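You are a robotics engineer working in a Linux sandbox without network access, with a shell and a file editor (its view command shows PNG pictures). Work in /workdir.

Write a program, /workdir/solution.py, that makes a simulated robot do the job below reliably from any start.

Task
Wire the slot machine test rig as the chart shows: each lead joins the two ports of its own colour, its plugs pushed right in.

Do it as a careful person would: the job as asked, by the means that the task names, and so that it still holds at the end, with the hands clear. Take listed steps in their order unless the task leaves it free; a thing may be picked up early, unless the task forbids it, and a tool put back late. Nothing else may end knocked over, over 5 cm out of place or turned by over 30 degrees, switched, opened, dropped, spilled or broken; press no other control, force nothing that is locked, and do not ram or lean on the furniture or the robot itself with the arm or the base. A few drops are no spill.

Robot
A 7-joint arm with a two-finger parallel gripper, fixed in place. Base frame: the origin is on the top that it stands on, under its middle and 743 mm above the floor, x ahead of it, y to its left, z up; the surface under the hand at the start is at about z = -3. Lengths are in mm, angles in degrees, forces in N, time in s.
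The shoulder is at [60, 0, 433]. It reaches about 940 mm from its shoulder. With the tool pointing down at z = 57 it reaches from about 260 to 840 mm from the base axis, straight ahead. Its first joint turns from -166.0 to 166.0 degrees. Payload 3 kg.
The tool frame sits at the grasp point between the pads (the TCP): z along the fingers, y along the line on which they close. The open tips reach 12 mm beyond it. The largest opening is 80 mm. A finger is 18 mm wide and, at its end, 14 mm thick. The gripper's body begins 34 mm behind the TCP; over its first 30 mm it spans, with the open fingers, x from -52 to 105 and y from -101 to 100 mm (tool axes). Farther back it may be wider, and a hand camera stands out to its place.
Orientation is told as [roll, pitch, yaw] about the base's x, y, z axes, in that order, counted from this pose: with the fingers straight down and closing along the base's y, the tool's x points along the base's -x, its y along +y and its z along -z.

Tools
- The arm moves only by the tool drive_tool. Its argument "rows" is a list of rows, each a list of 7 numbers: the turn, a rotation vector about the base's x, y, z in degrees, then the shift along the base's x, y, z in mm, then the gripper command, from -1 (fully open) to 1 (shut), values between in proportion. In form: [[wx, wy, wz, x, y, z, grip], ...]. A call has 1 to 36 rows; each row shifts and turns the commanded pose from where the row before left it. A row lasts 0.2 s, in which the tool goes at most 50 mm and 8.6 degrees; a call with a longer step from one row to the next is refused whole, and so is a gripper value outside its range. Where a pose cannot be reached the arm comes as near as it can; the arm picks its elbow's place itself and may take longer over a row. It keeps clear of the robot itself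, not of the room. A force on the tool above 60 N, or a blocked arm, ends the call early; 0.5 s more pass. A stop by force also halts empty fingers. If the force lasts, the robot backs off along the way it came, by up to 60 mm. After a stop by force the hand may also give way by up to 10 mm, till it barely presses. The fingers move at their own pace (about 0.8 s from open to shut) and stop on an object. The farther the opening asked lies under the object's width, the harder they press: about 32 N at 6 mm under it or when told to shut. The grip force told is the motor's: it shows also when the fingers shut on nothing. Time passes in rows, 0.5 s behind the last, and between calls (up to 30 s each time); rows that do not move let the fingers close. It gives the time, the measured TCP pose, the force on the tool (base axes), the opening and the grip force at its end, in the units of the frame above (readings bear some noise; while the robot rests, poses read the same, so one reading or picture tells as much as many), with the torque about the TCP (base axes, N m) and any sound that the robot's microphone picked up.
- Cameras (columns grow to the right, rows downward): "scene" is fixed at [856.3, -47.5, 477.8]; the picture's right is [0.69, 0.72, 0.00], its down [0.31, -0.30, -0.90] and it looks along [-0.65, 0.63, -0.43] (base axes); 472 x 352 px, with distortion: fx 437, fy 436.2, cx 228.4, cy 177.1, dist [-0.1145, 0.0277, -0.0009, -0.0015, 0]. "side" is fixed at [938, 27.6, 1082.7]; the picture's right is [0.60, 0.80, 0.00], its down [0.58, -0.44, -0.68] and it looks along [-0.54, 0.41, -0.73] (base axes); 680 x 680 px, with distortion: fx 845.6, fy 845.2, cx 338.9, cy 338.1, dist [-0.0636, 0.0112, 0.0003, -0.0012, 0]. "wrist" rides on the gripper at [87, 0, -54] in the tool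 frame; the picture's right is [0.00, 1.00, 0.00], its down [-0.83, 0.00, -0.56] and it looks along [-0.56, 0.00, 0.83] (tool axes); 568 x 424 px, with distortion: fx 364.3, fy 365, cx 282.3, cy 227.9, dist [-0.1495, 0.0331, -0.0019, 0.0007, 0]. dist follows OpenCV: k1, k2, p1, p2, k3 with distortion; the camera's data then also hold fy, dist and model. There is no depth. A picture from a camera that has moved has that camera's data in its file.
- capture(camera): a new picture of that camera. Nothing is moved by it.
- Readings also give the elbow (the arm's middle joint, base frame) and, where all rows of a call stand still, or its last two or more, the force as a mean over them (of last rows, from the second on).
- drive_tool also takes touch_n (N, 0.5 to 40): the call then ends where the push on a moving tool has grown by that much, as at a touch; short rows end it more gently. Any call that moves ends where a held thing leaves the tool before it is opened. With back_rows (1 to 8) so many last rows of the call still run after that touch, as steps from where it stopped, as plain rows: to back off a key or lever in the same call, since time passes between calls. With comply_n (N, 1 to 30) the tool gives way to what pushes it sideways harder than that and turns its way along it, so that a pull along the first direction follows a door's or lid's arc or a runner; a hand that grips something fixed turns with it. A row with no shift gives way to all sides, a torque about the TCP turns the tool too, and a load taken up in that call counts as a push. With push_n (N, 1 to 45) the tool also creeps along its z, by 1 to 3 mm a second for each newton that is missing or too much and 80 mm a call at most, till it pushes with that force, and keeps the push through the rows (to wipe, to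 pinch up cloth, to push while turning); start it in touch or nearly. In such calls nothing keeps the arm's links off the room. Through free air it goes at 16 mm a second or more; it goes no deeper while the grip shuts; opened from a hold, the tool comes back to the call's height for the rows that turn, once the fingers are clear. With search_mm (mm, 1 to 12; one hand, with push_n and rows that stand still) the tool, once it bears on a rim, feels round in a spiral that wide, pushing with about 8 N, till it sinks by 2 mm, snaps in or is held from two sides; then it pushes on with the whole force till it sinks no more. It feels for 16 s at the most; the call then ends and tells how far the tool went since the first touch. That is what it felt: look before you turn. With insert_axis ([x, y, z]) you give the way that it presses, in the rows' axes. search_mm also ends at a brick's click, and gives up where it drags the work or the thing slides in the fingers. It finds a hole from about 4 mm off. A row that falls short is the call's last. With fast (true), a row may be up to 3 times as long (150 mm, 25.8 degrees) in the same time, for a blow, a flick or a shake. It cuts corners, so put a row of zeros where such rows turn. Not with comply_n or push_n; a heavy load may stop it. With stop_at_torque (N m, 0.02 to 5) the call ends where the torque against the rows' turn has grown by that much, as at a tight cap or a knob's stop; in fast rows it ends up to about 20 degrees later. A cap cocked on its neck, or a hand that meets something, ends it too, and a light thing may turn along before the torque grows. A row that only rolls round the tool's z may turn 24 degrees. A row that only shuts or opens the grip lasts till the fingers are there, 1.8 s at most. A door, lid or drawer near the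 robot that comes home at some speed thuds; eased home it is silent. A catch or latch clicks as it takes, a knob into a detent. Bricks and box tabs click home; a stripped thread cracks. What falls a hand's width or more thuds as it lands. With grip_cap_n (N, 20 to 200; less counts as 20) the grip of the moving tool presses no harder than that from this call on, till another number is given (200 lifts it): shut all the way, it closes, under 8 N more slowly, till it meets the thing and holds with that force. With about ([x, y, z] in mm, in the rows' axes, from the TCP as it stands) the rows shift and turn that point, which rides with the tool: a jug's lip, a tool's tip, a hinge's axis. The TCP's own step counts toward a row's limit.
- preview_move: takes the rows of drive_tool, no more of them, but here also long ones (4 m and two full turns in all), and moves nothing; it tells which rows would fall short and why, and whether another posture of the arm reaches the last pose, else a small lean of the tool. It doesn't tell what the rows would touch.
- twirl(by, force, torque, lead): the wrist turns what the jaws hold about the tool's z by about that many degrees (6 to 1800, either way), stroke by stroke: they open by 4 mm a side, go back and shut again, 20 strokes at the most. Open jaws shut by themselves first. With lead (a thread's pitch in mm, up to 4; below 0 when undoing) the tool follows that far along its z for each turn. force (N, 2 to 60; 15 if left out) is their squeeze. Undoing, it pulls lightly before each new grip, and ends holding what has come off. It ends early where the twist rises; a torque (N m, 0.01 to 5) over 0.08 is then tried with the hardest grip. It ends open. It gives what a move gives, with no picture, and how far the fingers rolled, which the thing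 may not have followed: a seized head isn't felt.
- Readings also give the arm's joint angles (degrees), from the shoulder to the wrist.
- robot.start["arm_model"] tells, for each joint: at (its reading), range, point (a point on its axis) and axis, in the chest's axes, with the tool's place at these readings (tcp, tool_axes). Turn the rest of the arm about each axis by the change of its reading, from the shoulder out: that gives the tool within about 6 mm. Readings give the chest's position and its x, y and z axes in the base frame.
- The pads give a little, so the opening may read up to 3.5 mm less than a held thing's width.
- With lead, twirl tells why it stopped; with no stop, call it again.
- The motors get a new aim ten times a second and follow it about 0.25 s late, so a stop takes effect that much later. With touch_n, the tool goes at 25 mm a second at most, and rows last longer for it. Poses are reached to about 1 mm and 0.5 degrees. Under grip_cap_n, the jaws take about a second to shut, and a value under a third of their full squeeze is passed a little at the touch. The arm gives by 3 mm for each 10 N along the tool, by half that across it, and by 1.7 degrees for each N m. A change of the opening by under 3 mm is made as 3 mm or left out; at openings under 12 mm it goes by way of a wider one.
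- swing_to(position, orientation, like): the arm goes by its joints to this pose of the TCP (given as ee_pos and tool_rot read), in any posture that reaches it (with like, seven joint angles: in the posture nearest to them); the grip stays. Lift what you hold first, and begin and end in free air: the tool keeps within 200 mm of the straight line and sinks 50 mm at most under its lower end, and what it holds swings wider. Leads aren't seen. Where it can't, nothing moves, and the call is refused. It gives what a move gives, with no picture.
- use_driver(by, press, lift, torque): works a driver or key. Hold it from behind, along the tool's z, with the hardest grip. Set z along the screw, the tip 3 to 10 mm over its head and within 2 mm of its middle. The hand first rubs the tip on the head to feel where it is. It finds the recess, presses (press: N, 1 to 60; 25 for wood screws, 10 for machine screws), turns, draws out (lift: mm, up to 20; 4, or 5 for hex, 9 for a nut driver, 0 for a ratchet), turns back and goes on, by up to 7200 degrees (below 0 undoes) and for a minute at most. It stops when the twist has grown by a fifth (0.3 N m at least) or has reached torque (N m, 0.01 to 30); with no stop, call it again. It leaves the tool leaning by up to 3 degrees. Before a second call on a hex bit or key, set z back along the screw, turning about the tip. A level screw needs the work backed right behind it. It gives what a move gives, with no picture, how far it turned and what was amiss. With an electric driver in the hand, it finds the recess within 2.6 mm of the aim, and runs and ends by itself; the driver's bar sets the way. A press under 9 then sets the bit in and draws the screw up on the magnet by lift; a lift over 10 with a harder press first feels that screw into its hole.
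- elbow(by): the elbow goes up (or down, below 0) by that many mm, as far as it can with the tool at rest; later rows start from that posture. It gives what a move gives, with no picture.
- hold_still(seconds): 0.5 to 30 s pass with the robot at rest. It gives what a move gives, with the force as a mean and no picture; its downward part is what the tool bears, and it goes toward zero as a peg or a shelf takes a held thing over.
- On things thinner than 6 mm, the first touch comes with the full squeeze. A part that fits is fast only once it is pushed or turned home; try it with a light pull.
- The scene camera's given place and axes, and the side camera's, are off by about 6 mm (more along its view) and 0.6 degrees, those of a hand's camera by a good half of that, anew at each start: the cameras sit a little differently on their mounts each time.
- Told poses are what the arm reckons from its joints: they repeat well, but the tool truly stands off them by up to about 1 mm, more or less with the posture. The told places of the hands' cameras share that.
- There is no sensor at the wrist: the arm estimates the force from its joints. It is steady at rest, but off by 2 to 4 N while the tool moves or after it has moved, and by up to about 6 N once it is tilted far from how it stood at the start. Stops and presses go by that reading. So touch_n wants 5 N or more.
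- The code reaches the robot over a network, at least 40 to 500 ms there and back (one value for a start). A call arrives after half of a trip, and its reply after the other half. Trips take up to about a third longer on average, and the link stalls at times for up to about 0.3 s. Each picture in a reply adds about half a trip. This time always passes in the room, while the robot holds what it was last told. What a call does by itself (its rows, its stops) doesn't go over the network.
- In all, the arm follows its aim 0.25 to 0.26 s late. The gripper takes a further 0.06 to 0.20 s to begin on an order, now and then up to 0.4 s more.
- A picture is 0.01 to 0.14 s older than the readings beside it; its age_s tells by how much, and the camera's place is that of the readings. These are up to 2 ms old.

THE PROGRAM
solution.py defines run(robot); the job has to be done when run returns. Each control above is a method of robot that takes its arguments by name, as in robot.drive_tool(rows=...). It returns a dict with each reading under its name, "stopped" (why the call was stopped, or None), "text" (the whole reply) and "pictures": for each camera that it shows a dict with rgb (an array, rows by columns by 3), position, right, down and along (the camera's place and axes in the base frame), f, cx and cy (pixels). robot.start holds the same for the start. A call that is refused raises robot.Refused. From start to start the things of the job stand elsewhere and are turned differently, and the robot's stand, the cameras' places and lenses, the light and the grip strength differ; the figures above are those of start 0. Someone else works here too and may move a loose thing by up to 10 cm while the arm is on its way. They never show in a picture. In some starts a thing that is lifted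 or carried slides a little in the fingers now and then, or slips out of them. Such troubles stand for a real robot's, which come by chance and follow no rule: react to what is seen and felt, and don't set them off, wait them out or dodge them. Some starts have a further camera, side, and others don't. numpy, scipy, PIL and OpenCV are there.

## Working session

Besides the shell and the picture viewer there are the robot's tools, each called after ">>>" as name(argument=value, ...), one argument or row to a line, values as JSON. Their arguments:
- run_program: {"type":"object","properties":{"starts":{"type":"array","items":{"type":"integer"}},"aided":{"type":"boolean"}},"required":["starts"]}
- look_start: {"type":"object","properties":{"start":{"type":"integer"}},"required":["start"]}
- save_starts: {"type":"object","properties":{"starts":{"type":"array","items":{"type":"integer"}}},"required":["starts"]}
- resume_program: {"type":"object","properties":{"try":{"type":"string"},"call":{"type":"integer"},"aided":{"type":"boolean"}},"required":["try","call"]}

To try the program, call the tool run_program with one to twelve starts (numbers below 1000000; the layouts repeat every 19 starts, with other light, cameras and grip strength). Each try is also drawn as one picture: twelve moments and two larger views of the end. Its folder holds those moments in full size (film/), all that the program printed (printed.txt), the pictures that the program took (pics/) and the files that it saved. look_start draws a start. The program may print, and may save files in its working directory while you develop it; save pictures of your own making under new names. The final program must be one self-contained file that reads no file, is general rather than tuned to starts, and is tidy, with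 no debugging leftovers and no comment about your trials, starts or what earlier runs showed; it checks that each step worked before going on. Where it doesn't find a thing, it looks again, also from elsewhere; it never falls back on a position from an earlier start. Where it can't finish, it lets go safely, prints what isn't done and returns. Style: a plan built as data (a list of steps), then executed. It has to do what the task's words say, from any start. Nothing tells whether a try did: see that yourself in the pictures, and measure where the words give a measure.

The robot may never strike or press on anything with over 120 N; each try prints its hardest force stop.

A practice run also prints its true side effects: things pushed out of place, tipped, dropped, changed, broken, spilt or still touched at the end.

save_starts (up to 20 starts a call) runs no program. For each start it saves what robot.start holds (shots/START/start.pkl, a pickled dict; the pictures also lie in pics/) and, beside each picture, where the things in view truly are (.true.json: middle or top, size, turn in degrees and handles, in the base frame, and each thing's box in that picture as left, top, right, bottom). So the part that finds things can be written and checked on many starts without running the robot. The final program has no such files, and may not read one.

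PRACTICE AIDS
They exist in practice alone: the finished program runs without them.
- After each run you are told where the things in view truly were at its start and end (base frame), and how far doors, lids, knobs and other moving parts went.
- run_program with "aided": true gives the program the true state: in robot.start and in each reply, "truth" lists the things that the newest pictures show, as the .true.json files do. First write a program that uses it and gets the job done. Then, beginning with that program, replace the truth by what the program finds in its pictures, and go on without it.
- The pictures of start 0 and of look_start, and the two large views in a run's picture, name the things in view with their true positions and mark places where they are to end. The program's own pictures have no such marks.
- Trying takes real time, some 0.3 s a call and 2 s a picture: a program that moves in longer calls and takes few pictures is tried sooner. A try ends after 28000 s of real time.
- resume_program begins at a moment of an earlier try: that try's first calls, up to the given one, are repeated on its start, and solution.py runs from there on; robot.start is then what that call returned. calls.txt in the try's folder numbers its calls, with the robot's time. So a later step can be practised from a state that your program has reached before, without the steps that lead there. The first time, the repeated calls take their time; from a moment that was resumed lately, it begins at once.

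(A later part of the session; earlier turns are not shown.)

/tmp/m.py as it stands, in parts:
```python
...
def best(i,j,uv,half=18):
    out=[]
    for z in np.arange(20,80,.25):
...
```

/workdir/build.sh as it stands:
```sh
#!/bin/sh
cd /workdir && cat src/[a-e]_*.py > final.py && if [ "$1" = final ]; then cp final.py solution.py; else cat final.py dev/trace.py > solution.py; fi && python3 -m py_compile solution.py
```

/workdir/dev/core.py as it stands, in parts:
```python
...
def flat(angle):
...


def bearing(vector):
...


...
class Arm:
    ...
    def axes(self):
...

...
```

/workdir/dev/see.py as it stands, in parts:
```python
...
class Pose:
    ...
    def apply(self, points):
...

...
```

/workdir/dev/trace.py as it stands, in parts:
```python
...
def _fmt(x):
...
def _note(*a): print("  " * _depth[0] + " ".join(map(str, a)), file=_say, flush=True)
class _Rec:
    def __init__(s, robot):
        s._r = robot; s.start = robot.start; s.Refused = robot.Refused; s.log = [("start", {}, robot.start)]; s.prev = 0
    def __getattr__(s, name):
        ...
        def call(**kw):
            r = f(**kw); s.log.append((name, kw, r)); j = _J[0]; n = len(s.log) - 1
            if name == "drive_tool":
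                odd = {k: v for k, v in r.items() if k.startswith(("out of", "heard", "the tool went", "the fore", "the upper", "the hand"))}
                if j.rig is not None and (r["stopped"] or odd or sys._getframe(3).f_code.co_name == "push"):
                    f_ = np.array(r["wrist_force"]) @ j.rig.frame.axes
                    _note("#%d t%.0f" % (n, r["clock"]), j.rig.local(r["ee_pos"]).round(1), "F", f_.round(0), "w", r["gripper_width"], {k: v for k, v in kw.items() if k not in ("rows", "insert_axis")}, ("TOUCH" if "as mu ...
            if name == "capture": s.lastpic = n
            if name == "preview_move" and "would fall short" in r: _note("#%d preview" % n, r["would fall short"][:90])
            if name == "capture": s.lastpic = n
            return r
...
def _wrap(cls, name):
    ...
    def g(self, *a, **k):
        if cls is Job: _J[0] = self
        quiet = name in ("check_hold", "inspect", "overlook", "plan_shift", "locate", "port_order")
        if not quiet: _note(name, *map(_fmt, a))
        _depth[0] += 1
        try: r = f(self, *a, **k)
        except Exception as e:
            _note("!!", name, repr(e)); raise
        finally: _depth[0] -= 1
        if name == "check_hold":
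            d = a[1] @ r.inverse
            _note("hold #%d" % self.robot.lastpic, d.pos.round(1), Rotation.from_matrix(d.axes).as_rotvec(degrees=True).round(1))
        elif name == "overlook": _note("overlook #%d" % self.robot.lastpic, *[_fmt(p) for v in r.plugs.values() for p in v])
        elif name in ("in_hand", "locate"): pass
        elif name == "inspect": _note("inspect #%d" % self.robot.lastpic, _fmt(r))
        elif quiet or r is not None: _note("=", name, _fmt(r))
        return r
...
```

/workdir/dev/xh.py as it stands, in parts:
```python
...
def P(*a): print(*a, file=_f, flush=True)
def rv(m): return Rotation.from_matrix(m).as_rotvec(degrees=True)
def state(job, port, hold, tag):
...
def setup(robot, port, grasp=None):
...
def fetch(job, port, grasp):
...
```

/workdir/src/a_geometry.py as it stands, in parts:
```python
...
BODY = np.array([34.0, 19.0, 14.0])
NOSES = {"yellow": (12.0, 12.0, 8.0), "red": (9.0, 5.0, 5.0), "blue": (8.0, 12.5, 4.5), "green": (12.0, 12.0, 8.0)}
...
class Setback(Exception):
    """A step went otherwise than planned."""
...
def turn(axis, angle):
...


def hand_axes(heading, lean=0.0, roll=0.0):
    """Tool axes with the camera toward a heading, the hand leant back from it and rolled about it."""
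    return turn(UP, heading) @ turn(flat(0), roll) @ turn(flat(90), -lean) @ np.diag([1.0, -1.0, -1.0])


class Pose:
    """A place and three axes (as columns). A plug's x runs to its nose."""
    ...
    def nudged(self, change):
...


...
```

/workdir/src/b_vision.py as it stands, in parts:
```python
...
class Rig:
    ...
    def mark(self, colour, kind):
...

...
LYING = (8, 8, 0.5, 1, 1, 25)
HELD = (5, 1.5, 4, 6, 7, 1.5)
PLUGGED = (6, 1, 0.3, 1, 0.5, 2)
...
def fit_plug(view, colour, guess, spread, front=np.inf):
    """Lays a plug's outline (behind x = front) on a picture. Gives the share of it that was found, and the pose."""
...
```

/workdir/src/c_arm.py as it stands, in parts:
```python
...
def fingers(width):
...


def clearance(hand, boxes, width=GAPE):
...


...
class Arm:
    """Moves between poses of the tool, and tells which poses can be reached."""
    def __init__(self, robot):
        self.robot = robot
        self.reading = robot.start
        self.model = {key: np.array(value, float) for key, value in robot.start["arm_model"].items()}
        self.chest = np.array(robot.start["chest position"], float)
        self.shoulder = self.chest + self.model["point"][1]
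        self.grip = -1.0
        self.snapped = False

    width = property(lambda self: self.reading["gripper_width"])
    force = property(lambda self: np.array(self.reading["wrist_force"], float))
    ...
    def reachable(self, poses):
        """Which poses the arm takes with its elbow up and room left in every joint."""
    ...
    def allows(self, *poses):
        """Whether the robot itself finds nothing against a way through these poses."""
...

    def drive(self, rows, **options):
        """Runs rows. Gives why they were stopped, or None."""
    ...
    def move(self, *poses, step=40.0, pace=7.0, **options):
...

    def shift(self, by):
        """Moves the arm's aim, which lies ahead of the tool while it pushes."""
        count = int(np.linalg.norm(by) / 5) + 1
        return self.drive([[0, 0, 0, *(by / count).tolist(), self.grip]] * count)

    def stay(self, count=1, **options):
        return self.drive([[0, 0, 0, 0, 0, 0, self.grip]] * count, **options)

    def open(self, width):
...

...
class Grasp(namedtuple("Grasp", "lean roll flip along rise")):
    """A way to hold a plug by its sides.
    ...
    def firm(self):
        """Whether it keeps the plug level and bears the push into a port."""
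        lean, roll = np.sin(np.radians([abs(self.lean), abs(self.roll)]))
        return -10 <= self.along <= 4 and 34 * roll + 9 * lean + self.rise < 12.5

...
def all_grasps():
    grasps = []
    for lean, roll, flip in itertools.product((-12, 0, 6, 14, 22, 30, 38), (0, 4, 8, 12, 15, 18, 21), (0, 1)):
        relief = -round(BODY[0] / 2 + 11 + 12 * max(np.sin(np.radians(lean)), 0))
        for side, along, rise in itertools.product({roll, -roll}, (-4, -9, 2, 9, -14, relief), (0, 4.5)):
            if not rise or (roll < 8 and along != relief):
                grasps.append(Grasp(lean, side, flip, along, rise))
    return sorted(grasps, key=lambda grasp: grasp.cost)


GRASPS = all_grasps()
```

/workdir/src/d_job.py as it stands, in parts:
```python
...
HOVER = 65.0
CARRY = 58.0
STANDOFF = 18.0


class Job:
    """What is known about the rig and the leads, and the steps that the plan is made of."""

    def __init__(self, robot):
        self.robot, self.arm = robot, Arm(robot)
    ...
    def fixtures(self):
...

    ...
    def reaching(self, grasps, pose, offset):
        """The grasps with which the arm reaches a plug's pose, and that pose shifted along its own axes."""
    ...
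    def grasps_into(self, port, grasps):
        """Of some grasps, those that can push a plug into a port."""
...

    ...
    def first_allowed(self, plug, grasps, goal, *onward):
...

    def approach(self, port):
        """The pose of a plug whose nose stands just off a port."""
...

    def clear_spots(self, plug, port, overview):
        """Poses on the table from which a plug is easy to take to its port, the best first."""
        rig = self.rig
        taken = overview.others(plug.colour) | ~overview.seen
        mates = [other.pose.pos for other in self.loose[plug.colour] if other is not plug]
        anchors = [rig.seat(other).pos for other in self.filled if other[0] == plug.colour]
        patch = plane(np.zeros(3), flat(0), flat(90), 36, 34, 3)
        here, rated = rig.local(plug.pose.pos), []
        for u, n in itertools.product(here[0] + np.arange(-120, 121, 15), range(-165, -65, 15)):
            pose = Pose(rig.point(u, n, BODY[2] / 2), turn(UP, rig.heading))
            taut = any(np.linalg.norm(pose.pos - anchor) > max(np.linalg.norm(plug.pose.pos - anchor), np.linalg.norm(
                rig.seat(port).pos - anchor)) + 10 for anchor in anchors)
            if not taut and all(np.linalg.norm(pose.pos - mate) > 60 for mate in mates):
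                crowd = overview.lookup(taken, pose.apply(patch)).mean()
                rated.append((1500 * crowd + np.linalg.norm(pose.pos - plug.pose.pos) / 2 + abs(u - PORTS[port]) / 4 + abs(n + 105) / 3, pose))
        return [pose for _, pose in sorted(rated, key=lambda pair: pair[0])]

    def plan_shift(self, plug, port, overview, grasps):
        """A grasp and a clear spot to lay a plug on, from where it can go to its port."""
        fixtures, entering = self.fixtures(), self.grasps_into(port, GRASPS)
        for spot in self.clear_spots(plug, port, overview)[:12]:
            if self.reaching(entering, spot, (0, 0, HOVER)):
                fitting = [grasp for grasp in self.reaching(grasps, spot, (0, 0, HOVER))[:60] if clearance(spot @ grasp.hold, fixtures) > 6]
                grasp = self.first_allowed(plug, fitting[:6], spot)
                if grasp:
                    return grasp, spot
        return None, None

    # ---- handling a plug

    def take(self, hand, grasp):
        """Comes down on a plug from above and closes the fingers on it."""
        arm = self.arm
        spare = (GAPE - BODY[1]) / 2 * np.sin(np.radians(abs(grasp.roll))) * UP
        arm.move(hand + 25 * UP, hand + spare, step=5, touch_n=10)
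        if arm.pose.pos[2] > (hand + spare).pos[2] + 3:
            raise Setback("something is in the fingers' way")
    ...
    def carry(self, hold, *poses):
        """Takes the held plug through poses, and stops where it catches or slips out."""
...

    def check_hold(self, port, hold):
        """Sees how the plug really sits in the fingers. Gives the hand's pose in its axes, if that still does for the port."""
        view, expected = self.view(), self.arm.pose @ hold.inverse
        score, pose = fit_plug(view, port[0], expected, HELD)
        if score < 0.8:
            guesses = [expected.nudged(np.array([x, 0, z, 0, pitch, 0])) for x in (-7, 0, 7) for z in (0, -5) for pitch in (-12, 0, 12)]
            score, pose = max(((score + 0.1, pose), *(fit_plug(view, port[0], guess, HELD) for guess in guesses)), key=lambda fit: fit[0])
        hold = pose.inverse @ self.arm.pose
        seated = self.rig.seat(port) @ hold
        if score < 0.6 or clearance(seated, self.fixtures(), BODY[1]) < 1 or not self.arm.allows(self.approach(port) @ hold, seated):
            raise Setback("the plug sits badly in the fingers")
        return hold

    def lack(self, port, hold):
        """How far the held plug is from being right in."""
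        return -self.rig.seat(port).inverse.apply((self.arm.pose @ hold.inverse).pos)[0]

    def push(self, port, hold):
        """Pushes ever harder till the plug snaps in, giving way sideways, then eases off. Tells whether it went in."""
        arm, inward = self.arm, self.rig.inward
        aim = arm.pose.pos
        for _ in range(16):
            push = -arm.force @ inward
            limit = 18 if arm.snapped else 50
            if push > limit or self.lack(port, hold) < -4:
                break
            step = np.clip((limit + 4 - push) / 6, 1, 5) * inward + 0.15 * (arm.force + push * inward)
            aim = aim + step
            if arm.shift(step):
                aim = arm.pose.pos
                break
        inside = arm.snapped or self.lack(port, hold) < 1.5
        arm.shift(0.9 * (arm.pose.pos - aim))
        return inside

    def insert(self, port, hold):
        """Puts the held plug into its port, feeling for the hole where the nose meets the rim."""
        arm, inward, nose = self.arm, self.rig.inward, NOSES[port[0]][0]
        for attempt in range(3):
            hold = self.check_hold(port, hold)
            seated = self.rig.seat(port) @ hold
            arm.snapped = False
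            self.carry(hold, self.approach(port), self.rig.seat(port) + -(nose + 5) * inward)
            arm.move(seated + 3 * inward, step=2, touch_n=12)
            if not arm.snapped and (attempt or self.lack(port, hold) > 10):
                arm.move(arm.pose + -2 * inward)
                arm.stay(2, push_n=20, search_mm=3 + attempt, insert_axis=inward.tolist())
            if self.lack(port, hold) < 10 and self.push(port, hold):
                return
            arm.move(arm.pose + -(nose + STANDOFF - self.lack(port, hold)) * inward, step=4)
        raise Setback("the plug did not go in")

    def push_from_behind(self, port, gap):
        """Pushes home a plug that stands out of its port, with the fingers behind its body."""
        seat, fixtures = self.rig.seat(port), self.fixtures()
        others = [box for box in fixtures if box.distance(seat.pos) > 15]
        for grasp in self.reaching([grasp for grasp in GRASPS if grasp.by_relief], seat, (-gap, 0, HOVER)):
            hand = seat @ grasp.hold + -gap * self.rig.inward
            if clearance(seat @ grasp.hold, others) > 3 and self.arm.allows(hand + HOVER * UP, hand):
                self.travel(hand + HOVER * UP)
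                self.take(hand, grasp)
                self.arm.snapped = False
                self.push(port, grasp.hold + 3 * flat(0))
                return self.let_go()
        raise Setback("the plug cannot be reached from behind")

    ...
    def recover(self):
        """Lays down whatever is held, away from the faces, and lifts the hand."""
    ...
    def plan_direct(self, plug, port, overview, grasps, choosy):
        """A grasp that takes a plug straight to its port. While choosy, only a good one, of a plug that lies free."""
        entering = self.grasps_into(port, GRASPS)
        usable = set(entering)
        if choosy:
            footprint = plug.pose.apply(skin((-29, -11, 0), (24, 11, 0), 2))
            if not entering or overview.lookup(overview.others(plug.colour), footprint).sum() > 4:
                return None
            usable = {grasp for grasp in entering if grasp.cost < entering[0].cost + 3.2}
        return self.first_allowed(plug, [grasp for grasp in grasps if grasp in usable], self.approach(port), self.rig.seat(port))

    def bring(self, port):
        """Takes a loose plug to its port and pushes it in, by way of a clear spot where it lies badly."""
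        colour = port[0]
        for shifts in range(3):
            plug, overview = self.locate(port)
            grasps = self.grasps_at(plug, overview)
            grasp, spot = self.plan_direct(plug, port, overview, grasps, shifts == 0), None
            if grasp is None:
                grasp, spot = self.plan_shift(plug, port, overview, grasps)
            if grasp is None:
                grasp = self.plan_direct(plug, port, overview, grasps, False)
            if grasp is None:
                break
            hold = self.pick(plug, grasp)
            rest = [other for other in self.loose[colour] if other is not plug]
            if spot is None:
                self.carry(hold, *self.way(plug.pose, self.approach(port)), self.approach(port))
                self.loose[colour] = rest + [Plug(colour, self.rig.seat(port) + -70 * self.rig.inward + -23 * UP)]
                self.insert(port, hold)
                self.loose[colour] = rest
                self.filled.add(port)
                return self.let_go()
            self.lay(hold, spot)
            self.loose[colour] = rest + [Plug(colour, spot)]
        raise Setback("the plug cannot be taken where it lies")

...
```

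```bash
cd /workdir && awk '/=====/{c++} c==1||c==10' runs/015_start9/say.txt | tr -s ' ' | cut -c1-130; echo; grep -B2 -E "^back" runs/015_start9/say.txt | grep -v -E "^back|^--" | tr -s ' ' | cut -c1-130;  grep ===== runs/015_start9/say.txt| tr -s ' '
```

```text
===== ('yellow', 'hub') [0, 0, 0, 0, 0, 0] hold change [-0.5 0.1 -0.6] [-0.4 -0.8 0.3]
near lack 14.6 tipyz [-0.6 0.6] rot [-0. 0.1 -0.1] F [-0. 0. -1.] Tm [ 0. -0.06 -0.18] 
push lack 11.5 tipyz [-0.1 -0.3] rot [-0. 0.1 -0.1] F [-1. 0. 0.] Tm [-0.05 -0.09 -0.15] 
push lack 11.0 tipyz [ 0.1 -0.4] rot [-0. 0.3 -0.2] F [-5. 0. -1.] Tm [ 0.01 -0.06 -0.15] 
push lack 10.0 tipyz [-0. -0.4] rot [0.1 0.5 0.1] F [-9. -0. -3.] Tm [-0.01 -0.05 -0.18] 
push lack 9.5 tipyz [ 0.1 -0. ] rot [-0.1 0.4 -0.2] F [-15. -2. -8.] Tm [ 0.05 -0.12 -0.02] 
push lack 6.0 tipyz [ 0. -0.5] rot [ 0.1 -0.1 -0.1] F [-14. -1. -8.] Tm [ 0.03 -0.09 -0.24] 
push lack 6.0 tipyz [-0. -0.4] rot [-0. 0.2 -0.2] F [-21. -0. -10.] Tm [-0.01 -0.1 -0.24] 
push lack 5.2 tipyz [ 0. -0.3] rot [-0.1 0.5 -0.3] F [-26. -0. -12.] Tm [-0.03 -0.1 -0.16] 
push lack 5.2 tipyz [ 0. -0.2] rot [-0. 0.4 -0. ] F [-31. -1. -14.] Tm [-0.02 -0.05 -0.19] 
push lack 4.4 tipyz [-0.2 -0.2] rot [-0.3 0.2 0.3] F [-32. -0. -15.] Tm [-0.05 -0.1 -0.21] 
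push lack 4.3 tipyz [-0.1 -0.2] rot [-0. 0.2 -0.1] F [-38. -2. -17.] Tm [-0.12 -0.07 -0.1 ] 
push lack 4.4 tipyz [-0.1 -0.2] rot [-0. 0.4 -0.2] F [-41. -2. -20.] Tm [-0.13 -0.12 -0.1 ] 
push lack 4.2 tipyz [-0.1 -0. ] rot [-0.1 0.2 -0.2] F [-46. -2. -22.] Tm [-0.15 -0.08 -0.11] 
push lack 4.1 tipyz [-0.1 0.1] rot [-0.1 0.3 -0.2] F [-51. 1. -21.] Tm [-0.17 -0.09 -0.1 ] 
push lack 3.9 tipyz [-0. 0.4] rot [-0.2 0.3 -0.1] F [-53. -1. -22.] Tm [-0.15 -0.16 -0.21] 
push lack -0.1 tipyz [-0. 0.7] rot [-0. -0.7 0.2] F [-51. -2. -22.] Tm [-0.22 -0.54 0.01] snap 
back lack -0.1 tipyz [-0.1 0.6] rot [ 0.7 -3.1 0.9] F [ 1. -2. -3.] Tm [-0.03 -0.06 -0.26] 
===== ('red', 'unit') [0, 0, 0, 0, 0, 0] hold change [-0. 0.3 -0.7] [ 0. -3.2 0.6]
near lack 11.7 tipyz [-0.6 0.1] rot [ 0.3 0.1 -0.3] F [-1. 1. 0.] Tm [ 0.06 -0. -0.23] 
push lack 9.4 tipyz [0.5 0.4] rot [-0. -0.1 0.3] F [-5. 2. 3.] Tm [-0.01 -0.16 -0.18] 
push lack 8.4 tipyz [0.3 0.2] rot [-0. 0.1 -0.2] F [-9. 4. 1.] Tm [ 0.04 -0.25 -0.14] 
push lack 7.3 tipyz [0.3 0.3] rot [-0. 0.4 -0.2] F [-12. 5. -0.] Tm [-0.01 -0.23 -0.21] 
push lack 6.8 tipyz [0.4 0.4] rot [0.1 0.3 0.1] F [-18. 5. 1.] Tm [ 0.01 -0.19 -0.17] 
push lack 5.4 tipyz [0.3 0.4] rot [0.1 0.5 0.1] F [-20. 7. 1.] Tm [ 0.02 -0.18 -0.21] 
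push lack 4.7 tipyz [0.4 0.3] rot [0.1 0. 0.3] F [-25. 9. 2.] Tm [ 0.06 -0.05 -0.2 ] 
push lack 4.3 tipyz [0.3 0.4] rot [-0.1 0.1 0. ] F [-29. 12. 1.] Tm [ 0.09 -0.1 -0.2 ] 
push lack 0.4 tipyz [0.3 0.2] rot [-0. -0.2 0.1] F [-25. 12. 3.] Tm [ 0.07 -0.23 -0.11] snap 
back lack 13.6 tipyz [-2.2 -2.6] rot [-0.1 -1.5 -0.5] F [0. 2. 0.] Tm [-0.12 -0.01 -0.22] pop 

push lack 3.9 tipyz [-0. 0.4] rot [-0.2 0.3 -0.1] F [-53. -1. -22.] Tm [-0.15 -0.16 -0.21] 
push lack -0.1 tipyz [-0. 0.7] rot [-0. -0.7 0.2] F [-51. -2. -22.] Tm [-0.22 -0.54 0.01] snap 
push lack 4.3 tipyz [-0.4 0.8] rot [-0.4 0.4 -0.2] F [-41. -8. -17.] Tm [-0.12 -0.17 -0.19] 
push lack 0.0 tipyz [-0.3 1.4] rot [ 0.2 -0.2 -0. ] F [-36. -8. -13.] Tm [-0.19 0.18 -0.09] snap 
push lack 4.8 tipyz [-0.3 -0.6] rot [-0. 0.4 -0.3] F [-40. 2. -9.] Tm [-0.16 -0.2 -0.23] 
push lack 0.4 tipyz [-0.4 -0.3] rot [-0.2 -0.4 0.1] F [-36. 1. -9.] Tm [-0.17 -0.2 -0.29] snap 
push lack 5.3 tipyz [0.1 1.6] rot [-0.2 0.2 0.1] F [-50. -4. 4.] Tm [-0.7 -0.52 -0.24] 
push lack 5.3 tipyz [0.1 1.6] rot [0.1 0.2 0.1] F [-53. -6. 9.] Tm [ 0.33 -0.52 -0.18] 
push lack 5.1 tipyz [-0.7 0.9] rot [-0.1 -0.2 -0.2] F [-50. 10. -21.] Tm [ 0.02 -0.84 0.1 ] 
push lack 5.0 tipyz [-0.7 0.9] rot [-0.1 -0.2 -0.3] F [-54. 11. -20.] Tm [-0.43 -1.06 0.02] 
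push lack 6.2 tipyz [0.1 1.3] rot [0.2 3.1 0. ] F [-51. 8. 2.] Tm [-0.59 -0.54 -0.13] 
push lack 6.1 tipyz [0.1 1.2] rot [0.4 3.2 0. ] F [-56. 9. 4.] Tm [-0.19 -0.62 -0.21] 
push lack 3.8 tipyz [-0.2 1.3] rot [-0.2 -3. -0.2] F [-52. -2. -9.] Tm [-0.21 -0.22 -0.16] 
push lack 3.5 tipyz [-0.2 1.3] rot [-0.2 -3.1 -0.2] F [-54. 0. -7.] Tm [-0.27 -0.23 -0.24] 
push lack 5.7 tipyz [-0.2 1.1] rot [-0.1 0.5 3. ] F [-52. -0. 12.] Tm [-0.19 -0.36 -0.47] 
push lack 5.7 tipyz [-0.3 1.1] rot [-0.1 0.5 2.8] F [-56. 0. 14.] Tm [-0.06 -0.5 -0.52] 
push lack 12.5 tipyz [-0.5 2.2] rot [-0.1 0.2 -0.2] F [-53. 0. 11.] Tm [-0.34 -0.04 -0.45] 
push lack 12.4 tipyz [-0.2 2. ] rot [ 0.3 -0.1 0.2] F [-54. 3. 16.] Tm [-0.4 0.12 -0.48] 
push lack 4.3 tipyz [0.3 0.4] rot [-0.1 0.1 0. ] F [-29. 12. 1.] Tm [ 0.09 -0.1 -0.2 ] 
push lack 0.4 tipyz [0.3 0.2] rot [-0. -0.2 0.1] F [-25. 12. 3.] Tm [ 0.07 -0.23 -0.11] snap 
push lack 4.5 tipyz [0.3 1. ] rot [0. 0.4 0.1] F [-34. 9. 4.] Tm [ 0.24 -0.24 -0.04] 
push lack 0.6 tipyz [0.1 0.8] rot [-0.1 -0.8 -0.2] F [-28. 10. 5.] Tm [ 0.14 -0.43 0.01] snap 
push lack 4.1 tipyz [0.1 0.4] rot [-0. -0.1 0. ] F [-34. 6. 19.] Tm [ 0.14 -0.21 -0.11] 
push lack 0.6 tipyz [0.2 0.2] rot [ 0.1 -0.3 0.2] F [-32. 6. 23.] Tm [-0.07 -0.44 -0.01] snap 
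push lack 4.7 tipyz [0.4 0.6] rot [-0. 0.7 -0.2] F [-34. 2. 10.] Tm [ 0.08 -0.28 -0.11] 
push lack 1.1 tipyz [0.5 0.5] rot [ 0.1 -0.5 0.3] F [-30. 2. 13.] Tm [ 0.07 -0.33 -0.05] snap 
push lack 4.3 tipyz [ 0.5 -0.1] rot [0.4 0.5 0.3] F [-46. 38. -7.] Tm [ 0.29 -0.14 -0.07] 
push lack 6.1 tipyz [0.8 0.4] rot [0.4 0.7 0.3] F [-5. -1. 1.] Tm [ 0.29 -0.04 0.03] in row 1: the force on the tool 
push lack 2.9 tipyz [0.4 0.3] rot [0.1 3. 0.2] F [-53. 17. 18.] Tm [-0.26 -0.6 -0.12] 
push lack 2.7 tipyz [0.4 0.3] rot [0.1 2.8 0.2] F [-4. -1. 1.] Tm [ 0. -0.15 -0.09] in row 1: the force on the tool 
push lack 4.1 tipyz [0.6 0.9] rot [ 0.1 -2.7 -0.2] F [-29. 8. 13.] Tm [ 0.15 -0.23 -0.05] 
push lack 0.1 tipyz [0.3 0.7] rot [-0.2 -3.5 0. ] F [-24. 8. 15.] Tm [ 0.12 -0.39 0.02] snap 
push lack 4.1 tipyz [0.4 0.5] rot [-0.2 0.3 2.9] F [-35. 12. 6.] Tm [-0.06 -0.2 -0.31] 
push lack 0.5 tipyz [0.5 0.1] rot [ 0. -0.6 2.9] F [-32. 13. 8.] Tm [ 0.02 -0.35 -0.19] snap 
push lack 4.2 tipyz [0.4 0.9] rot [-0.1 0.3 -0.3] F [-31. 8. 14.] Tm [-0.09 -0.22 -0.2 ] 
push lack 0.6 tipyz [0.4 0.8] rot [-0.1 -0.5 0.2] F [-30. 10. 15.] Tm [-0.02 -0.46 -0.18] snap 
===== ('yellow', 'hub') [0, 0, 0, 0, 0, 0] hold change [-0.5 0.1 -0.6] [-0.4 -0.8 0.3]
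===== ('yellow', 'hub') [0, 0, 1, 0, 0, 0] hold change [-0.5 -0.3 -0.5] [-0.2 2.2 0. ]
===== ('yellow', 'hub') [0, 0, -1, 0, 0, 0] hold change [-0.5 0.1 -2.6] [-0.5 -0.8 -0.4]
===== ('yellow', 'hub') [0, 1, 0, 0, 0, 0] hold change [-0. 0.4 -0.8] [0.4 0.9 0. ]
===== ('yellow', 'hub') [0, -1, 0, 0, 0, 0] hold change [-0.4 -0.2 -0.3] [-0.4 -2.1 -0.3]
===== ('yellow', 'hub') [0, 0, 0, 0, 3, 0] hold change [-0.7 0.1 -0.6] [0.4 5.3 1.1]
===== ('yellow', 'hub') [0, 0, 0, 0, -3, 0] hold change [-0.4 -0.4 -0.8] [-0.8 -3.2 -0.2]
===== ('yellow', 'hub') [0, 0, 0, 0, 0, 3] hold change [-0.4 -0.1 -0.2] [ 0. 3.4 -0.4]
===== ('yellow', 'hub') [0, 0, 0, 0, 0, 0] hold change [-3.3 0.2 0.8] [-4.4 9.7 0.4]
===== ('red', 'unit') [0, 0, 0, 0, 0, 0] hold change [-0. 0.3 -0.7] [ 0. -3.2 0.6]
===== ('red', 'unit') [0, 0, 1, 0, 0, 0] hold change [-0.2 -0.1 -0.1] [-0.7 -1.8 0.1]
===== ('red', 'unit') [0, 0, -1, 0, 0, 0] hold change [ 0.1 -0.2 -0.2] [ 0.9 -0. -0. ]
===== ('red', 'unit') [0, 1, 0, 0, 0, 0] hold change [-0.1 0.2 0.7] [ 0.1 -4.9 -0.2]
===== ('red', 'unit') [0, -1, 0, 0, 0, 0] hold change [ 0.6 0.6 -0.5] [0.1 0.7 0.1]
===== ('red', 'unit') [0, 0, 0, 0, 3, 0] hold change [ 0. -0.3 0.6] [0.7 0.1 0.2]
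===== ('red', 'unit') [0, 0, 0, 0, -3, 0] hold change [-0.2 -0.2 0.6] [0.2 0.5 0.1]
===== ('red', 'unit') [0, 0, 0, 0, 0, 3] hold change [-0. 0.2 -0.3] [-0.1 0.1 -0.3]
===== ('red', 'unit') [0, 0, 0, 0, 0, 0] hold change [-0.2 -0.3 -0.2] [-0.1 -1.9 0.1]
```

```bash
cd /workdir && python3 - <<'EOF'
import re
p='src/d_job.py'; s=open(p).read()
a=s.index('    def push(self'); b=s.index('    def push_from_behind')
s=s[:a]+'''    def push(self, port, hold):
        """Pushes ever harder till the plug snaps in, then eases off. Gives how far it still stands out.

        The arm yields under the push, so the hand is kept straight by its readings and gives way sideways.
        A plug that binds is rocked about the mouth of the port.
        """
        arm, seat, mouth = self.arm, self.rig.seat(port), self.rig.mark(*port)
        inward, start = self.rig.inward, self.arm.pose
        for force, rock in PUSHES:
            if arm.snapped:
                force, rock = 18, (0, 0, 0)
            spin = 0.8 * rotation_between(arm.pose.axes, (seat.nudged(np.r_[0, 0, 0, rock]) @ hold).axes)
            push = -arm.force @ inward
            shift = np.clip(0.35 * (force - push), -3, 4) * inward + 0.09 * (arm.force + push * inward)
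            if arm.strain(spin, shift + np.cross(np.radians(spin), arm.pose.pos - mouth)):
                break
            push, lack = -arm.force @ inward, self.lack(port, hold)
            astray = np.linalg.norm(np.cross(arm.pose.pos - start.pos, inward)) > 4.5
            on_rim = push > 21 and lack > NOSES[port[0]][0] - 1.3
            if astray or on_rim or lack < -3 or (push > 15 and (arm.snapped or lack < -1)):
                break
        arm.relax()
        return 0.0 if arm.snapped else self.lack(port, hold)

    def insert(self, port, hold):
        """Puts the held plug into its port, feeling for the hole where the nose meets the rim."""
        arm, inward, nose = self.arm, self.rig.inward, NOSES[port[0]][0]
        for search in (0, 3, 5):
            seen = self.check_hold(port, hold)
            near = self.rig.seat(port) + -(nose + 3) * inward
            self.carry(seen, self.approach(port), near + -3 * inward)
            arm.move(near @ seen)
            arm.snapped = False
            arm.move(self.rig.seat(port) @ seen, step=1.5, touch_n=8)
            if search and not arm.snapped:
                arm.move(arm.pose + -2 * inward)
                arm.stay(2, push_n=12, search_mm=search, insert_axis=inward.tolist())
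            if abs(self.push(port, seen)) < 1.5:
                return
            arm.move(arm.pose + -(nose + STANDOFF - self.lack(port, seen)) * inward, step=4)
        raise Setback("the plug did not go in")

'''+s[b:]
s=s.replace('''STANDOFF = 18.0
''','''STANDOFF = 18.0

# The stages of a push: the force, and how the plug is rocked about its own x, y and z.
ROCKS = [(0, -2.5, 0), (0, 0, 2), (0, 2.5, 0), (0, 0, -2), (3, -1, 0), (-3, -1, 0), (0, -5, 0), (0, 5, 0), (0, 0, 0)]
PUSHES = [(force, (0, 0, 0)) for force in (10, 16, 22, 26, 28, 32, 36, 40, 43, 46, 48)]
PUSHES += [(50, rock) for rock in ROCKS for _ in range(2)]
''')
a=s.index('    def check_hold'); b=s.index('    def lack')
s=s[:a]+'''    def check_hold(self, port, hold):
        """Sees how the plug really sits in the fingers. Gives the hand's pose in its axes, if that does for the port."""
        expected = self.arm.pose @ hold.inverse
        view = self.view()
        score, pose = max((fit_plug(view, port[0], expected.nudged(np.r_[0, 0, z, 0, pitch, 0]), HELD)
                           for z, pitch in ((0, 0), (0, -8), (0, 8), (-3, 0))), key=lambda fit: fit[0])
        hold = pose.inverse @ self.arm.pose
        seated = self.rig.seat(port) @ hold
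        if score < 0.6 or np.linalg.norm(pose.pos - expected.pos) > 3.5:
            raise Setback("the plug has slid in the fingers")
        if clearance(seated, self.fixtures(), BODY[1]) < 1 or not self.arm.allows(self.approach(port) @ hold, seated):
            raise Setback("the plug sits badly in the fingers")
        return hold

'''+s[b:]
open(p,'w').write(s)

p='src/c_arm.py'; s=open(p).read()
a=s.index('    def shift(self'); b=s.index('    def stay')
s=s[:a]+'''    def strain(self, spin, shift):
        """Moves the arm's aim, which lies ahead of the tool while it pushes."""
        aim = self.aim or self.pose
        stopped = self.drive([[*spin.tolist(), *shift.tolist(), self.grip]])
        self.aim = None if stopped else Pose(aim.pos + shift, turn(spin, 1) @ aim.axes)
        return stopped

    def relax(self):
        """Takes the aim back to where the tool is."""
        if self.aim:
            row = np.r_[rotation_between(self.aim.axes, self.pose.axes), self.pose.pos - self.aim.pos]
            self.drive([[*(0.19 * row).tolist(), self.grip]] * 5)
        self.aim = None

'''+s[b:]
s=s.replace('''        self.snapped = False

    width''','''        self.aim = None
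        self.snapped = False

    width''')
open(p,'w').write(s)

p='src/a_geometry.py'; s=open(p).read()
s=s.replace('''def hand_axes(''','''def rotation_between(first, second):
    return Rotation.from_matrix(second @ first.T).as_rotvec(degrees=True)


def hand_axes(''')
open(p,'w').write(s)
p='src/b_vision.py'; s=open(p).read()
s=s.replace("HELD = (5, 1.5, 4, 6, 7, 1.5)","HELD = (0.05, 1.5, 4, 6, 7, 1.5)")
open(p,'w').write(s)
EOF
cat > dev/x3.py <<'EOF'
TRIALS = [(('yellow','hub'), off) for off in ([0]*6, [0,0,0,0,3,0], [0,0,0,0,-3,0], [0,0,0,0,0,3], [0,0,0,5,0,0], [0,1.5,1.5,0,0,0])] + \
   [(('blue','hub'), off) for off in ([0]*6, [0,0,1,0,0,0], [0,0,-1,0,0,0], [0,0,2,0,0,0], [0,0,-2,0,0,0], [0,1.5,0,0,0,0], [0,-1.5,0,0,0,0], [0,0,0,5,0,0], [0,0,0,10,0,0], [0,0,0,15,0,0])] + \
   [(('red','unit'), off) for off in ([0]*6, [0,0,0,0,3,0], [0,0,0,20,0,0], [0,0,-1.5,0,0,0])]
def run(robot):
    job = setup(robot, ('yellow', 'hub')); arm = job.arm; n = job.rig.inward
    for port, off in TRIALS:
      try:
        hold = fetch(job, port, Grasp(22, 0, 0, -4, 0)); nose = NOSES[port[0]][0]
        h2 = job.check_hold(port, hold); d = hold @ h2.inverse; hold = h2
        P('=====', port, off, 'hold change', d.pos.round(1), rv(d.axes).round(1))
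        S = job.rig.seat(port); M = Pose([17 + nose, 0, 0], np.eye(3))
        skew = M.nudged(np.array(off, float)) @ M.inverse @ hold
        arm.move(S @ skew + -(nose + 6) * n, step=4); arm.move(S @ skew + -(nose + 3) * n); state(job, port, hold, 'near')
        arm.snapped = False
        arm.move(S @ skew, step=1.5, touch_n=8); state(job, port, hold, 'touch')
        def strain(a, b):
            r = Arm.strain(arm, a, b); state(job, port, hold, 'push'); return r
        arm.strain = strain
        r = job.push(port, skew); state(job, port, hold, 'relax')
        arm.move(arm.pose + -30 * n, step=4); state(job, port, hold, 'back')
        for k in range(2): arm.move(job.approach(port) @ hold, step=4)
      except Setback as e: P(e)
      job.recover(); job.loose[port[0]] = []
EOF
cat src/[a-e]_*.py dev/xh.py dev/x3.py > solution.py
```

```text
(no output)
```

>>> run_program(
  starts=[9],
  aided=true,
)

```text
start 9: the program ran to its end; ended at 1085 s after 743 calls; force stops 1, the hardest at 62 N; side effects: none; picture: runs/016_start9/film.png
truly, at the start (base frame, mm): red lead middle [190.0, -470.0, -1.0]; red plug middle [348.0, -461.0, 6.0], turned -15.0 degrees; red plug middle [91.0, -299.0, 6.0], turned -7.0 degrees; yellow lead middle [209.0, -426.0, 1.0]; yellow plug middle [278.0, -406.0, 6.0], turned -24.0 degrees; yellow plug middle [221.0, -334.0, 6.0], turned -40.0 degrees; green lead middle [544.0, -493.0, 1.0]; green plug middle [509.0, -429.0, 6.0], turned -2.0 degrees; green plug middle [623.0, -434.0, 6.0], turned -62.0 degrees; blue lead middle [538.0, -529.0, 1.0]; blue plug middle [387.0, -398.0, 6.0], turned 18.0 degrees; blue plug middle [720.0, -488.0, 6.0], turned -27.0 degrees
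truly, at the end (base frame, mm): red lead middle [162.0, -485.0, -5.0]; red plug middle [346.0, -462.0, 6.0], turned -35.0 degrees; red plug middle [60.0, -334.0, 6.0], turned -13.0 degrees; yellow lead middle [257.0, -420.0, 1.0]; yellow plug middle [328.0, -386.0, 6.0], turned -16.0 degrees; yellow plug middle [223.0, -323.0, 6.0], turned -8.0 degrees; green lead middle [544.0, -493.0, 1.0]; green plug middle [509.0, -428.0, 6.0], turned -2.0 degrees; green plug middle [623.0, -434.0, 6.0], turned -62.0 degrees; blue lead middle [533.0, -532.0, 1.0]; blue plug middle [421.0, -407.0, 6.0], turned -13.0 degrees; blue plug middle [719.0, -488.0, 6.0], turned -31.0 degrees; salami baguette middle [-183.0, -273.0, 21.0], turned -6.0 degrees; serving board middle [-174.0, -229.0, 4.0], turned -11.0 degrees; courgette baguette middle [-165.0, -183.0, 21.0], turned -14.0 degrees; white pizza box inner wall middle [-317.0, -191.0, 0.0], turned to 0.0 degrees (shut 90.0, open 0.0)
truly, parts that move: white pizza box inner wall turns from 90 (shut) to 0 (open) degrees: 0 at the start, 0 to 0 on the way, 0 at the end
```

```bash
cd /workdir && cat > dev/sumx.py <<'EOF'
import sys,re
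cur=[]
for l in open(sys.argv[1]):
    if l.startswith('====='): print('\n'+re.sub(r' +',' ',l.strip()[6:]),end='\n   '); continue
    m=re.match(r'(\w+) +lack +(\S+) tipyz \[(.*?)\] rot \[(.*?)\] F \[(.*?)\] Tm \[(.*?)\] (.*)',l)
    if not m: print(l.strip()); continue
    F=[float(x) for x in m[5].split()]; yz=','.join(m[3].split())
    if m[1]=='push': print(f'{-F[0]:.0f}:{m[2]}',m[7].strip()[:12],end=' ' if m[7].strip() else '')
    elif m[1] in('touch','relax'): print(f'{m[1]} {m[2]} ({yz})',m[7].strip()[:4] if m[1]=='relax' else '',end=' ')
EOF
python3 dev/sumx.py runs/016_start9/say.txt; echo; awk '/=====/{c++} c==2' runs/016_start9/say.txt | tr -s ' ' | cut -c1-130
```

```text
('yellow', 'hub') [0, 0, 0, 0, 0, 0] hold change [-0. 0.6 -0.3] [-0.5 -2.9 0. ]
   touch 11.2 (0.,0.9)  6:10.8 11:10.0 13:6.7 23:6.5 25:6.5 29:5.7 32:5.7 37:5.2 41:5.2 43:4.3 46:4.2 39:-0.1 snap relax -0.2 (0.5,0.6)  
('yellow', 'hub') [0, 0, 0, 0, 3, 0] hold change [-0.1 0.4 -0.5] [-0.6 -2.5 0.5]
   touch 11.3 (0.1,0.7)  6:11.0 12:10.1 20:9.7 23:8.9 23:7.4 29:7.3 34:7.2 37:7.0 43:6.6 43:6.5 49:6.5 44:5.7 46:4.5 52:4.4 50:4.3 51:4.4 51:4.3 39:0.6 snap relax 0.5 (0.3,-2.)  
('yellow', 'hub') [0, 0, 0, 0, -3, 0] hold change [-0. 0.6 0.3] [-0.4 -2. 0. ]
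   touch 11.0 (0.,-0.)  7:10.7 13:9.9 13:6.6 20:5.9 24:5.4 29:5.4 23:0.5 snap relax 0.4 (0.2,0.)  
('yellow', 'hub') [0, 0, 0, 0, 0, 3] hold change [-0. 0.6 -0.6] [-0.4 -0.2 -0.1]
   touch 11.0 (0.1,-0.5)  7:10.7 12:9.4 13:6.7 19:6.2 26:5.2 28:5.2 33:5.1 32:1.6 snap relax 1.2 (0.3,-0.7)  
('yellow', 'hub') [0, 0, 0, 5, 0, 0] hold change [-0. 0.5 -0.1] [ 0.3 -3.8 0.1]
   touch 10.8 (0.2,1.4)  7:10.4 15:10.5 19:10.4 24:10.4 27:10.4 33:10.3 34:10.3 39:10.2 42:10.2 44:10.0 45:10.0 48:9.8 47:9.9 51:10.0 51:9.7 52:9.4 49:9.3 49:9.4 49:9.3 48:9.0 50:8.9 46:7.5 44:5.6 46:5.1 49:4.9 53:3.9 52:3.7 44:2.2 39:-2.0 snap relax -1.9 (0.6,-0.5)  
('yellow', 'hub') [0, 1.5, 1.5, 0, 0, 0] hold change [-0. 0.6 -0.6] [-0.7 -1.8 -0.3]
   touch 11.7 (0.7,1.5)  7:11.7 13:11.7 10:7.3 19:6.0 23:6.0 29:5.8 31:5.0 28:1.4 snap relax 0.1 (0.4,-0.2)  
('blue', 'hub') [0, 0, 0, 0, 0, 0] hold change [-0. 0.5 -0.4] [-0.3 -0.4 0. ]
   touch 7.9 (-0.2,-0.6)  8:7.5 12:7.0 15:6.5 23:5.9 24:4.8 27:3.8 33:3.8 30:-0.8 snap relax -0.7 (-0.1,-0.7)  
('blue', 'hub') [0, 0, 1, 0, 0, 0] hold change [-0. 0.6 -0. ] [ 0. 0.9 -0.3]
   touch 8.5 (0.7,0.4)  7:7.8 11:6.9 18:6.5 19:5.4 24:4.4 29:4.4 33:4.3 29:-0.1 snap relax -0.1 (0.4,-1.2)  
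('blue', 'hub') [0, 0, -1, 0, 0, 0] hold change [-0. 0.6 -0.6] [-0.7 0.4 -0.1]
   touch 8.1 (0.5,-1.2)  7:8.1 12:6.9 17:6.6 21:5.2 24:5.2 28:3.8 33:3.8 31:-0.1 snap relax -0.2 (0.3,-0.9)  
('blue', 'hub') [0, 0, 2, 0, 0, 0] hold change [-0.1 0.6 -0.6] [ 0.2 -5.5 -0.3]
   touch 6.8 (-0.1,1.4)  7:6.9 14:5.8 19:5.4 21:5.3 27:5.3 32:5.3 33:5.3 36:4.1 41:3.9 43:3.8 43:0.9 44:-0.5 snap relax -0.6 (0.2,1.3)  
('blue', 'hub') [0, 0, -2, 0, 0, 0] hold change [-0. 0.8 -0.1] [ 1.4 -6.3 -0.2]
   touch 7.9 (0.1,-1.8)  6:8.0 13:8.0 20:8.0 24:7.9 relax 8.0 (0.1,-1.8)  
('blue', 'hub') [0, 1.5, 0, 0, 0, 0] hold change [-0. 0.8 -0.6] [ 0.1 -4.1 -0.1]
   touch 8.5 (1.6,1.1)  7:7.8 13:7.7 18:6.0 22:5.5 23:4.2 29:4.1 22:1.1 32:-0.6 snap relax -0.6 (0.7,0.8)  
('blue', 'hub') [0, -1.5, 0, 0, 0, 0] hold change [ 0.1 0.6 -0.6] [-0.3 -0.5 -0.3]
   touch 8.9 (-1.6,0.7)  6:8.8 13:8.8 19:8.8 23:8.8 relax 8.8 (-1.5,0.4)  
('blue', 'hub') [0, 0, 0, 5, 0, 0] hold change [-0. 0.5 -0.4] [ 0.2 0.3 -0.1]
   touch 7.8 (-0.1,-1.)  8:7.3 11:6.8 19:6.5 23:6.4 26:6.3 30:6.3 32:6.3 39:6.3 41:6.3 45:6.4 48:6.3 46:6.3 50:6.3 49:6.1 49:6.1 51:6.1 50:6.1 49:6.4 51:6.3 49:6.1 48:6.2 49:5.7 39:-0.5 snap relax -0.6 (0.5,-1.)  
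('blue', 'hub') [0, 0, 0, 10, 0, 0] hold change [ 0. 0.5 -0.4] [ 0.2 -0.1 -0.2]
   touch 7.4 (0.5,-0.5)  8:7.4 11:6.9 19:6.9 23:7.1 relax 7.1 (0.3,-0.6)  
('blue', 'hub') [0, 0, 0, 15, 0, 0] hold change [-0.1 0.5 -0.6] [-0.3 1.8 -0.1]
   touch 9.3 (-0.3,0.1)  7:9.3 12:9.4 19:9.3 25:9.3 relax 9.4 (-0.1,0.3)  the plug has slid in the fingers

('red', 'unit') [0, 0, 0, 0, 3, 0] hold change [-0.1 0.5 -1.1] [-0.6 -3.4 0.3]
   touch 9.7 (0.7,0.2)  6:8.5 9:7.1 18:6.7 23:6.1 26:5.8 30:5.8 34:5.4 39:5.0 39:4.8 45:4.7 46:4.4 41:0.7 snap relax 0.6 (0.7,0.)  
('red', 'unit') [0, 0, 0, 20, 0, 0] hold change [-0.2 0.7 -1.3] [-0.8 -3.1 0.2]
   touch 9.8 (0.6,-0.6)  6:8.4 12:6.9 17:5.3 23:4.7 27:4.3 30:3.9 27:0.2 snap relax 0.2 (0.8,-0.7)  
('red', 'unit') [0, 0, -1.5, 0, 0, 0] hold change [-0. 0.5 0.1] [-0.5 -4.3 -0.2]
   touch 9.0 (0.1,1.3)  8:9.0 10:6.6 16:5.2 23:4.8 25:4.5 30:4.1 36:3.6 30:0.0 snap relax 0.1 (0.2,1.3)  
===== ('yellow', 'hub') [0, 0, 0, 0, 3, 0] hold change [-0.1 0.4 -0.5] [-0.6 -2.5 0.5]
near lack 15.1 tipyz [-0.1 -0.2] rot [ 0. 3. -0.1] F [-1. 2. 1.] Tm [-0.31 0.02 -0.27] 
touch lack 11.3 tipyz [0.1 0.7] rot [ 0.1 3.1 -0.1] F [-3. 2. 1.] Tm [-0.19 -0.03 -0.2 ] in row 6: the force on the tool 
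push lack 11.0 tipyz [0.1 0.7] rot [-0. 3.1 -0.2] F [-6. 3. 3.] Tm [-0.22 -0.08 -0.21] 
push lack 10.1 tipyz [0.2 0.8] rot [-0.2 3.5 -0.1] F [-12. 2. 0.] Tm [-0.2 -0.13 -0.18] 
push lack 9.7 tipyz [0.2 0.7] rot [-0.1 3.4 -0.2] F [-20. 2. -4.] Tm [-0.22 -0.19 -0.16] 
push lack 8.9 tipyz [-0. 0.6] rot [-0.1 3.1 -0. ] F [-23. 1. -4.] Tm [-0.23 -0.15 -0.09] 
push lack 7.4 tipyz [0.2 0.6] rot [-0.3 3. 0. ] F [-23. 1. -4.] Tm [-0.27 -0.09 -0.06] 
push lack 7.3 tipyz [0.1 0.6] rot [-0.4 3.3 -0. ] F [-29. 3. -5.] Tm [-0.36 -0.09 -0.09] 
push lack 7.2 tipyz [0.2 0.6] rot [-0.2 3.3 0. ] F [-34. 4. -3.] Tm [-0.93 -0.24 -0.28] 
push lack 7.0 tipyz [0.1 0.6] rot [ 0.1 3. -0.2] F [-37. 3. -4.] Tm [-1.08 -0.3 -0.18] 
push lack 6.6 tipyz [0.1 0.6] rot [-0. 3. -0.2] F [-43. 1. -7.] Tm [-0.32 -0.1 0.14] 
push lack 6.5 tipyz [0.1 0.6] rot [-0. 3. -0.2] F [-43. 4. -4.] Tm [-0.19 -0.21 -0.05] 
push lack 6.5 tipyz [0.1 0.6] rot [-0. 3. -0.2] F [-49. 1. -8.] Tm [-0.35 -0.37 0.11] 
push lack 5.7 tipyz [0.2 0.3] rot [0.3 1.4 0.1] F [-44. 4. -3.] Tm [-0.56 -0.08 -0.23] 
push lack 4.5 tipyz [0.3 0.5] rot [0.2 0.6 0.1] F [-46. 3. -2.] Tm [-0.3 -0.19 -0.08] 
push lack 4.4 tipyz [0.4 0.4] rot [-0.1 1.4 0.7] F [-52. 3. -4.] Tm [ 0.01 -0.94 -0.52] 
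push lack 4.3 tipyz [ 0.7 -0.2] rot [-0.1 2.4 1.5] F [-50. 1. -6.] Tm [-0.36 -1.19 -0.68] 
push lack 4.4 tipyz [ 0.2 -1.3] rot [-0.2 4.8 1.1] F [-51. -1. -8.] Tm [-0.38 -1.13 -0.22] 
push lack 4.3 tipyz [ 0.2 -1.5] rot [0. 5.4 0.8] F [-51. -2. -5.] Tm [ 0.04 -1.06 0.13] 
push lack 0.6 tipyz [ 0.2 -1.9] rot [ 0.4 4.2 -1.3] F [-39. 1. 1.] Tm [-0.31 -0.16 0.05] snap 
relax lack 0.5 tipyz [ 0.3 -2. ] rot [ 0.5 3.9 -1.2] F [-4. 3. 4.] Tm [-0.21 -0.04 -0.14] 
back lack 29.3 tipyz [-0.2 -2.5] rot [ 0.5 4. -1.3] F [-0. 1. 0.] Tm [ 0.11 0.05 -0.21] pop 
```

```bash
cd /workdir && python3 - <<'EOF'
p='src/d_job.py'; s=open(p).read()
a=s.index('    def plan_shift'); b=s.index('    # ---- handling a plug')
s=s[:a]+'''    def plan_shift(self, plug, port, overview, grasps):
        """A grasp and a clear spot to lay a plug on, from where the best grasp can take it to its port."""
        fixtures, entering = self.fixtures(), self.grasps_into(port, GRASPS)
        spots = self.clear_spots(plug, port, overview)
        if not entering or not spots:
            return None, None
        outward = [spot + 25 * flat(bearing(spot.pos - self.arm.shoulder)) for spot in spots]
        handy = self.arm.reachable([spot @ entering[0].hold for spot in spots + outward]).reshape(2, -1).all(0)
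        for spot in list(itertools.compress(spots, handy))[:12]:
            fitting = [grasp for grasp in self.reaching(grasps, spot, (0, 0, HOVER))[:60] if clearance(spot @ grasp.hold, fixtures) > 6]
            grasp = self.first_allowed(plug, fitting[:6], spot)
            if grasp:
                return grasp, spot
        return None, None

'''+s[b:]
s=s.replace("usable = {grasp for grasp in entering if grasp.cost < entering[0].cost + 3.2}",
 "best = entering[0]\n            usable = {grasp for grasp in entering if grasp.cost < best.cost + 3.2 and abs(grasp.roll) <= abs(best.roll)}")
s=s.replace("self.plan_direct(plug, port, overview, grasps, shifts == 0), None","self.plan_direct(plug, port, overview, grasps, shifts < 2), None")
s=s.replace("for shifts in range(3):","for shifts in range(4):")
s=s.replace("here[0] + np.arange(-120, 121, 15)","here[0] + np.arange(-150, 151, 15)")
a=s.index("        view = self.view()\n        score, pose = max((fit_plug"); b=s.index("        hold = pose.inverse @ self.arm.pose")
s=s[:a]+'''        score, pose = fit_plug(self.view(), port[0], expected, HELD)
        tilt = rotation_between(np.eye(3), expected.axes.T @ pose.axes)
        pose = expected.nudged(np.r_[expected.inverse.apply(pose.pos), tilt - np.clip(tilt, (-1, -3.5, -1), (1, 0.5, 1))])
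'''+s[b:]
open(p,'w').write(s)
p='src/c_arm.py'; s=open(p).read()
s=s.replace("(0, 4, 8, 12, 15, 18, 21)","(0, 3, 6, 9, 12, 14, 16, 18, 20, 22)")
s=s.replace("34 * roll + 9 * lean + self.rise < 12.5","34 * roll + 9 * lean + self.rise < 12.8")
open(p,'w').write(s)

p='dev/trace.py'; s=open(p).read()
s=s.replace('''                if j.rig is not None and (r["stopped"] or odd or sys._getframe(3).f_code.co_name == "push"):''','''                if sys._getframe(2).f_code.co_name == "strain" and not r["stopped"]:
                    L = sys._getframe(3).f_locals; j.arm.reading = r
                    s.line.append("%.0f:%.1f%s" % (-np.array(r["wrist_force"]) @ j.rig.inward, j.lack(L["port"], L["hold"]), " " + r["heard"] if "heard" in r else ""))
                elif j.rig is not None and (r["stopped"] or odd):''')
s=s.replace("s.prev = 0","s.prev = 0; s.line = []")
s=s.replace('''"locate", "port_order")''','''"locate", "port_order", "push", "insert")''')
s=s.replace('''        elif name in ("in_hand", "locate"): pass''','''        elif name == "push": _note("push", *self.robot.line, "=", _fmt(r)); self.robot.line = []
        elif name in ("insert", "locate", "pick"): pass''')
s=s.replace('''as_rotvec(degrees=True).round(1))''','''as_rotvec(degrees=True).round(1), "w", self.arm.width)''')
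open(p,'w').write(s)
EOF
./build.sh
```

```text
(no output)
```

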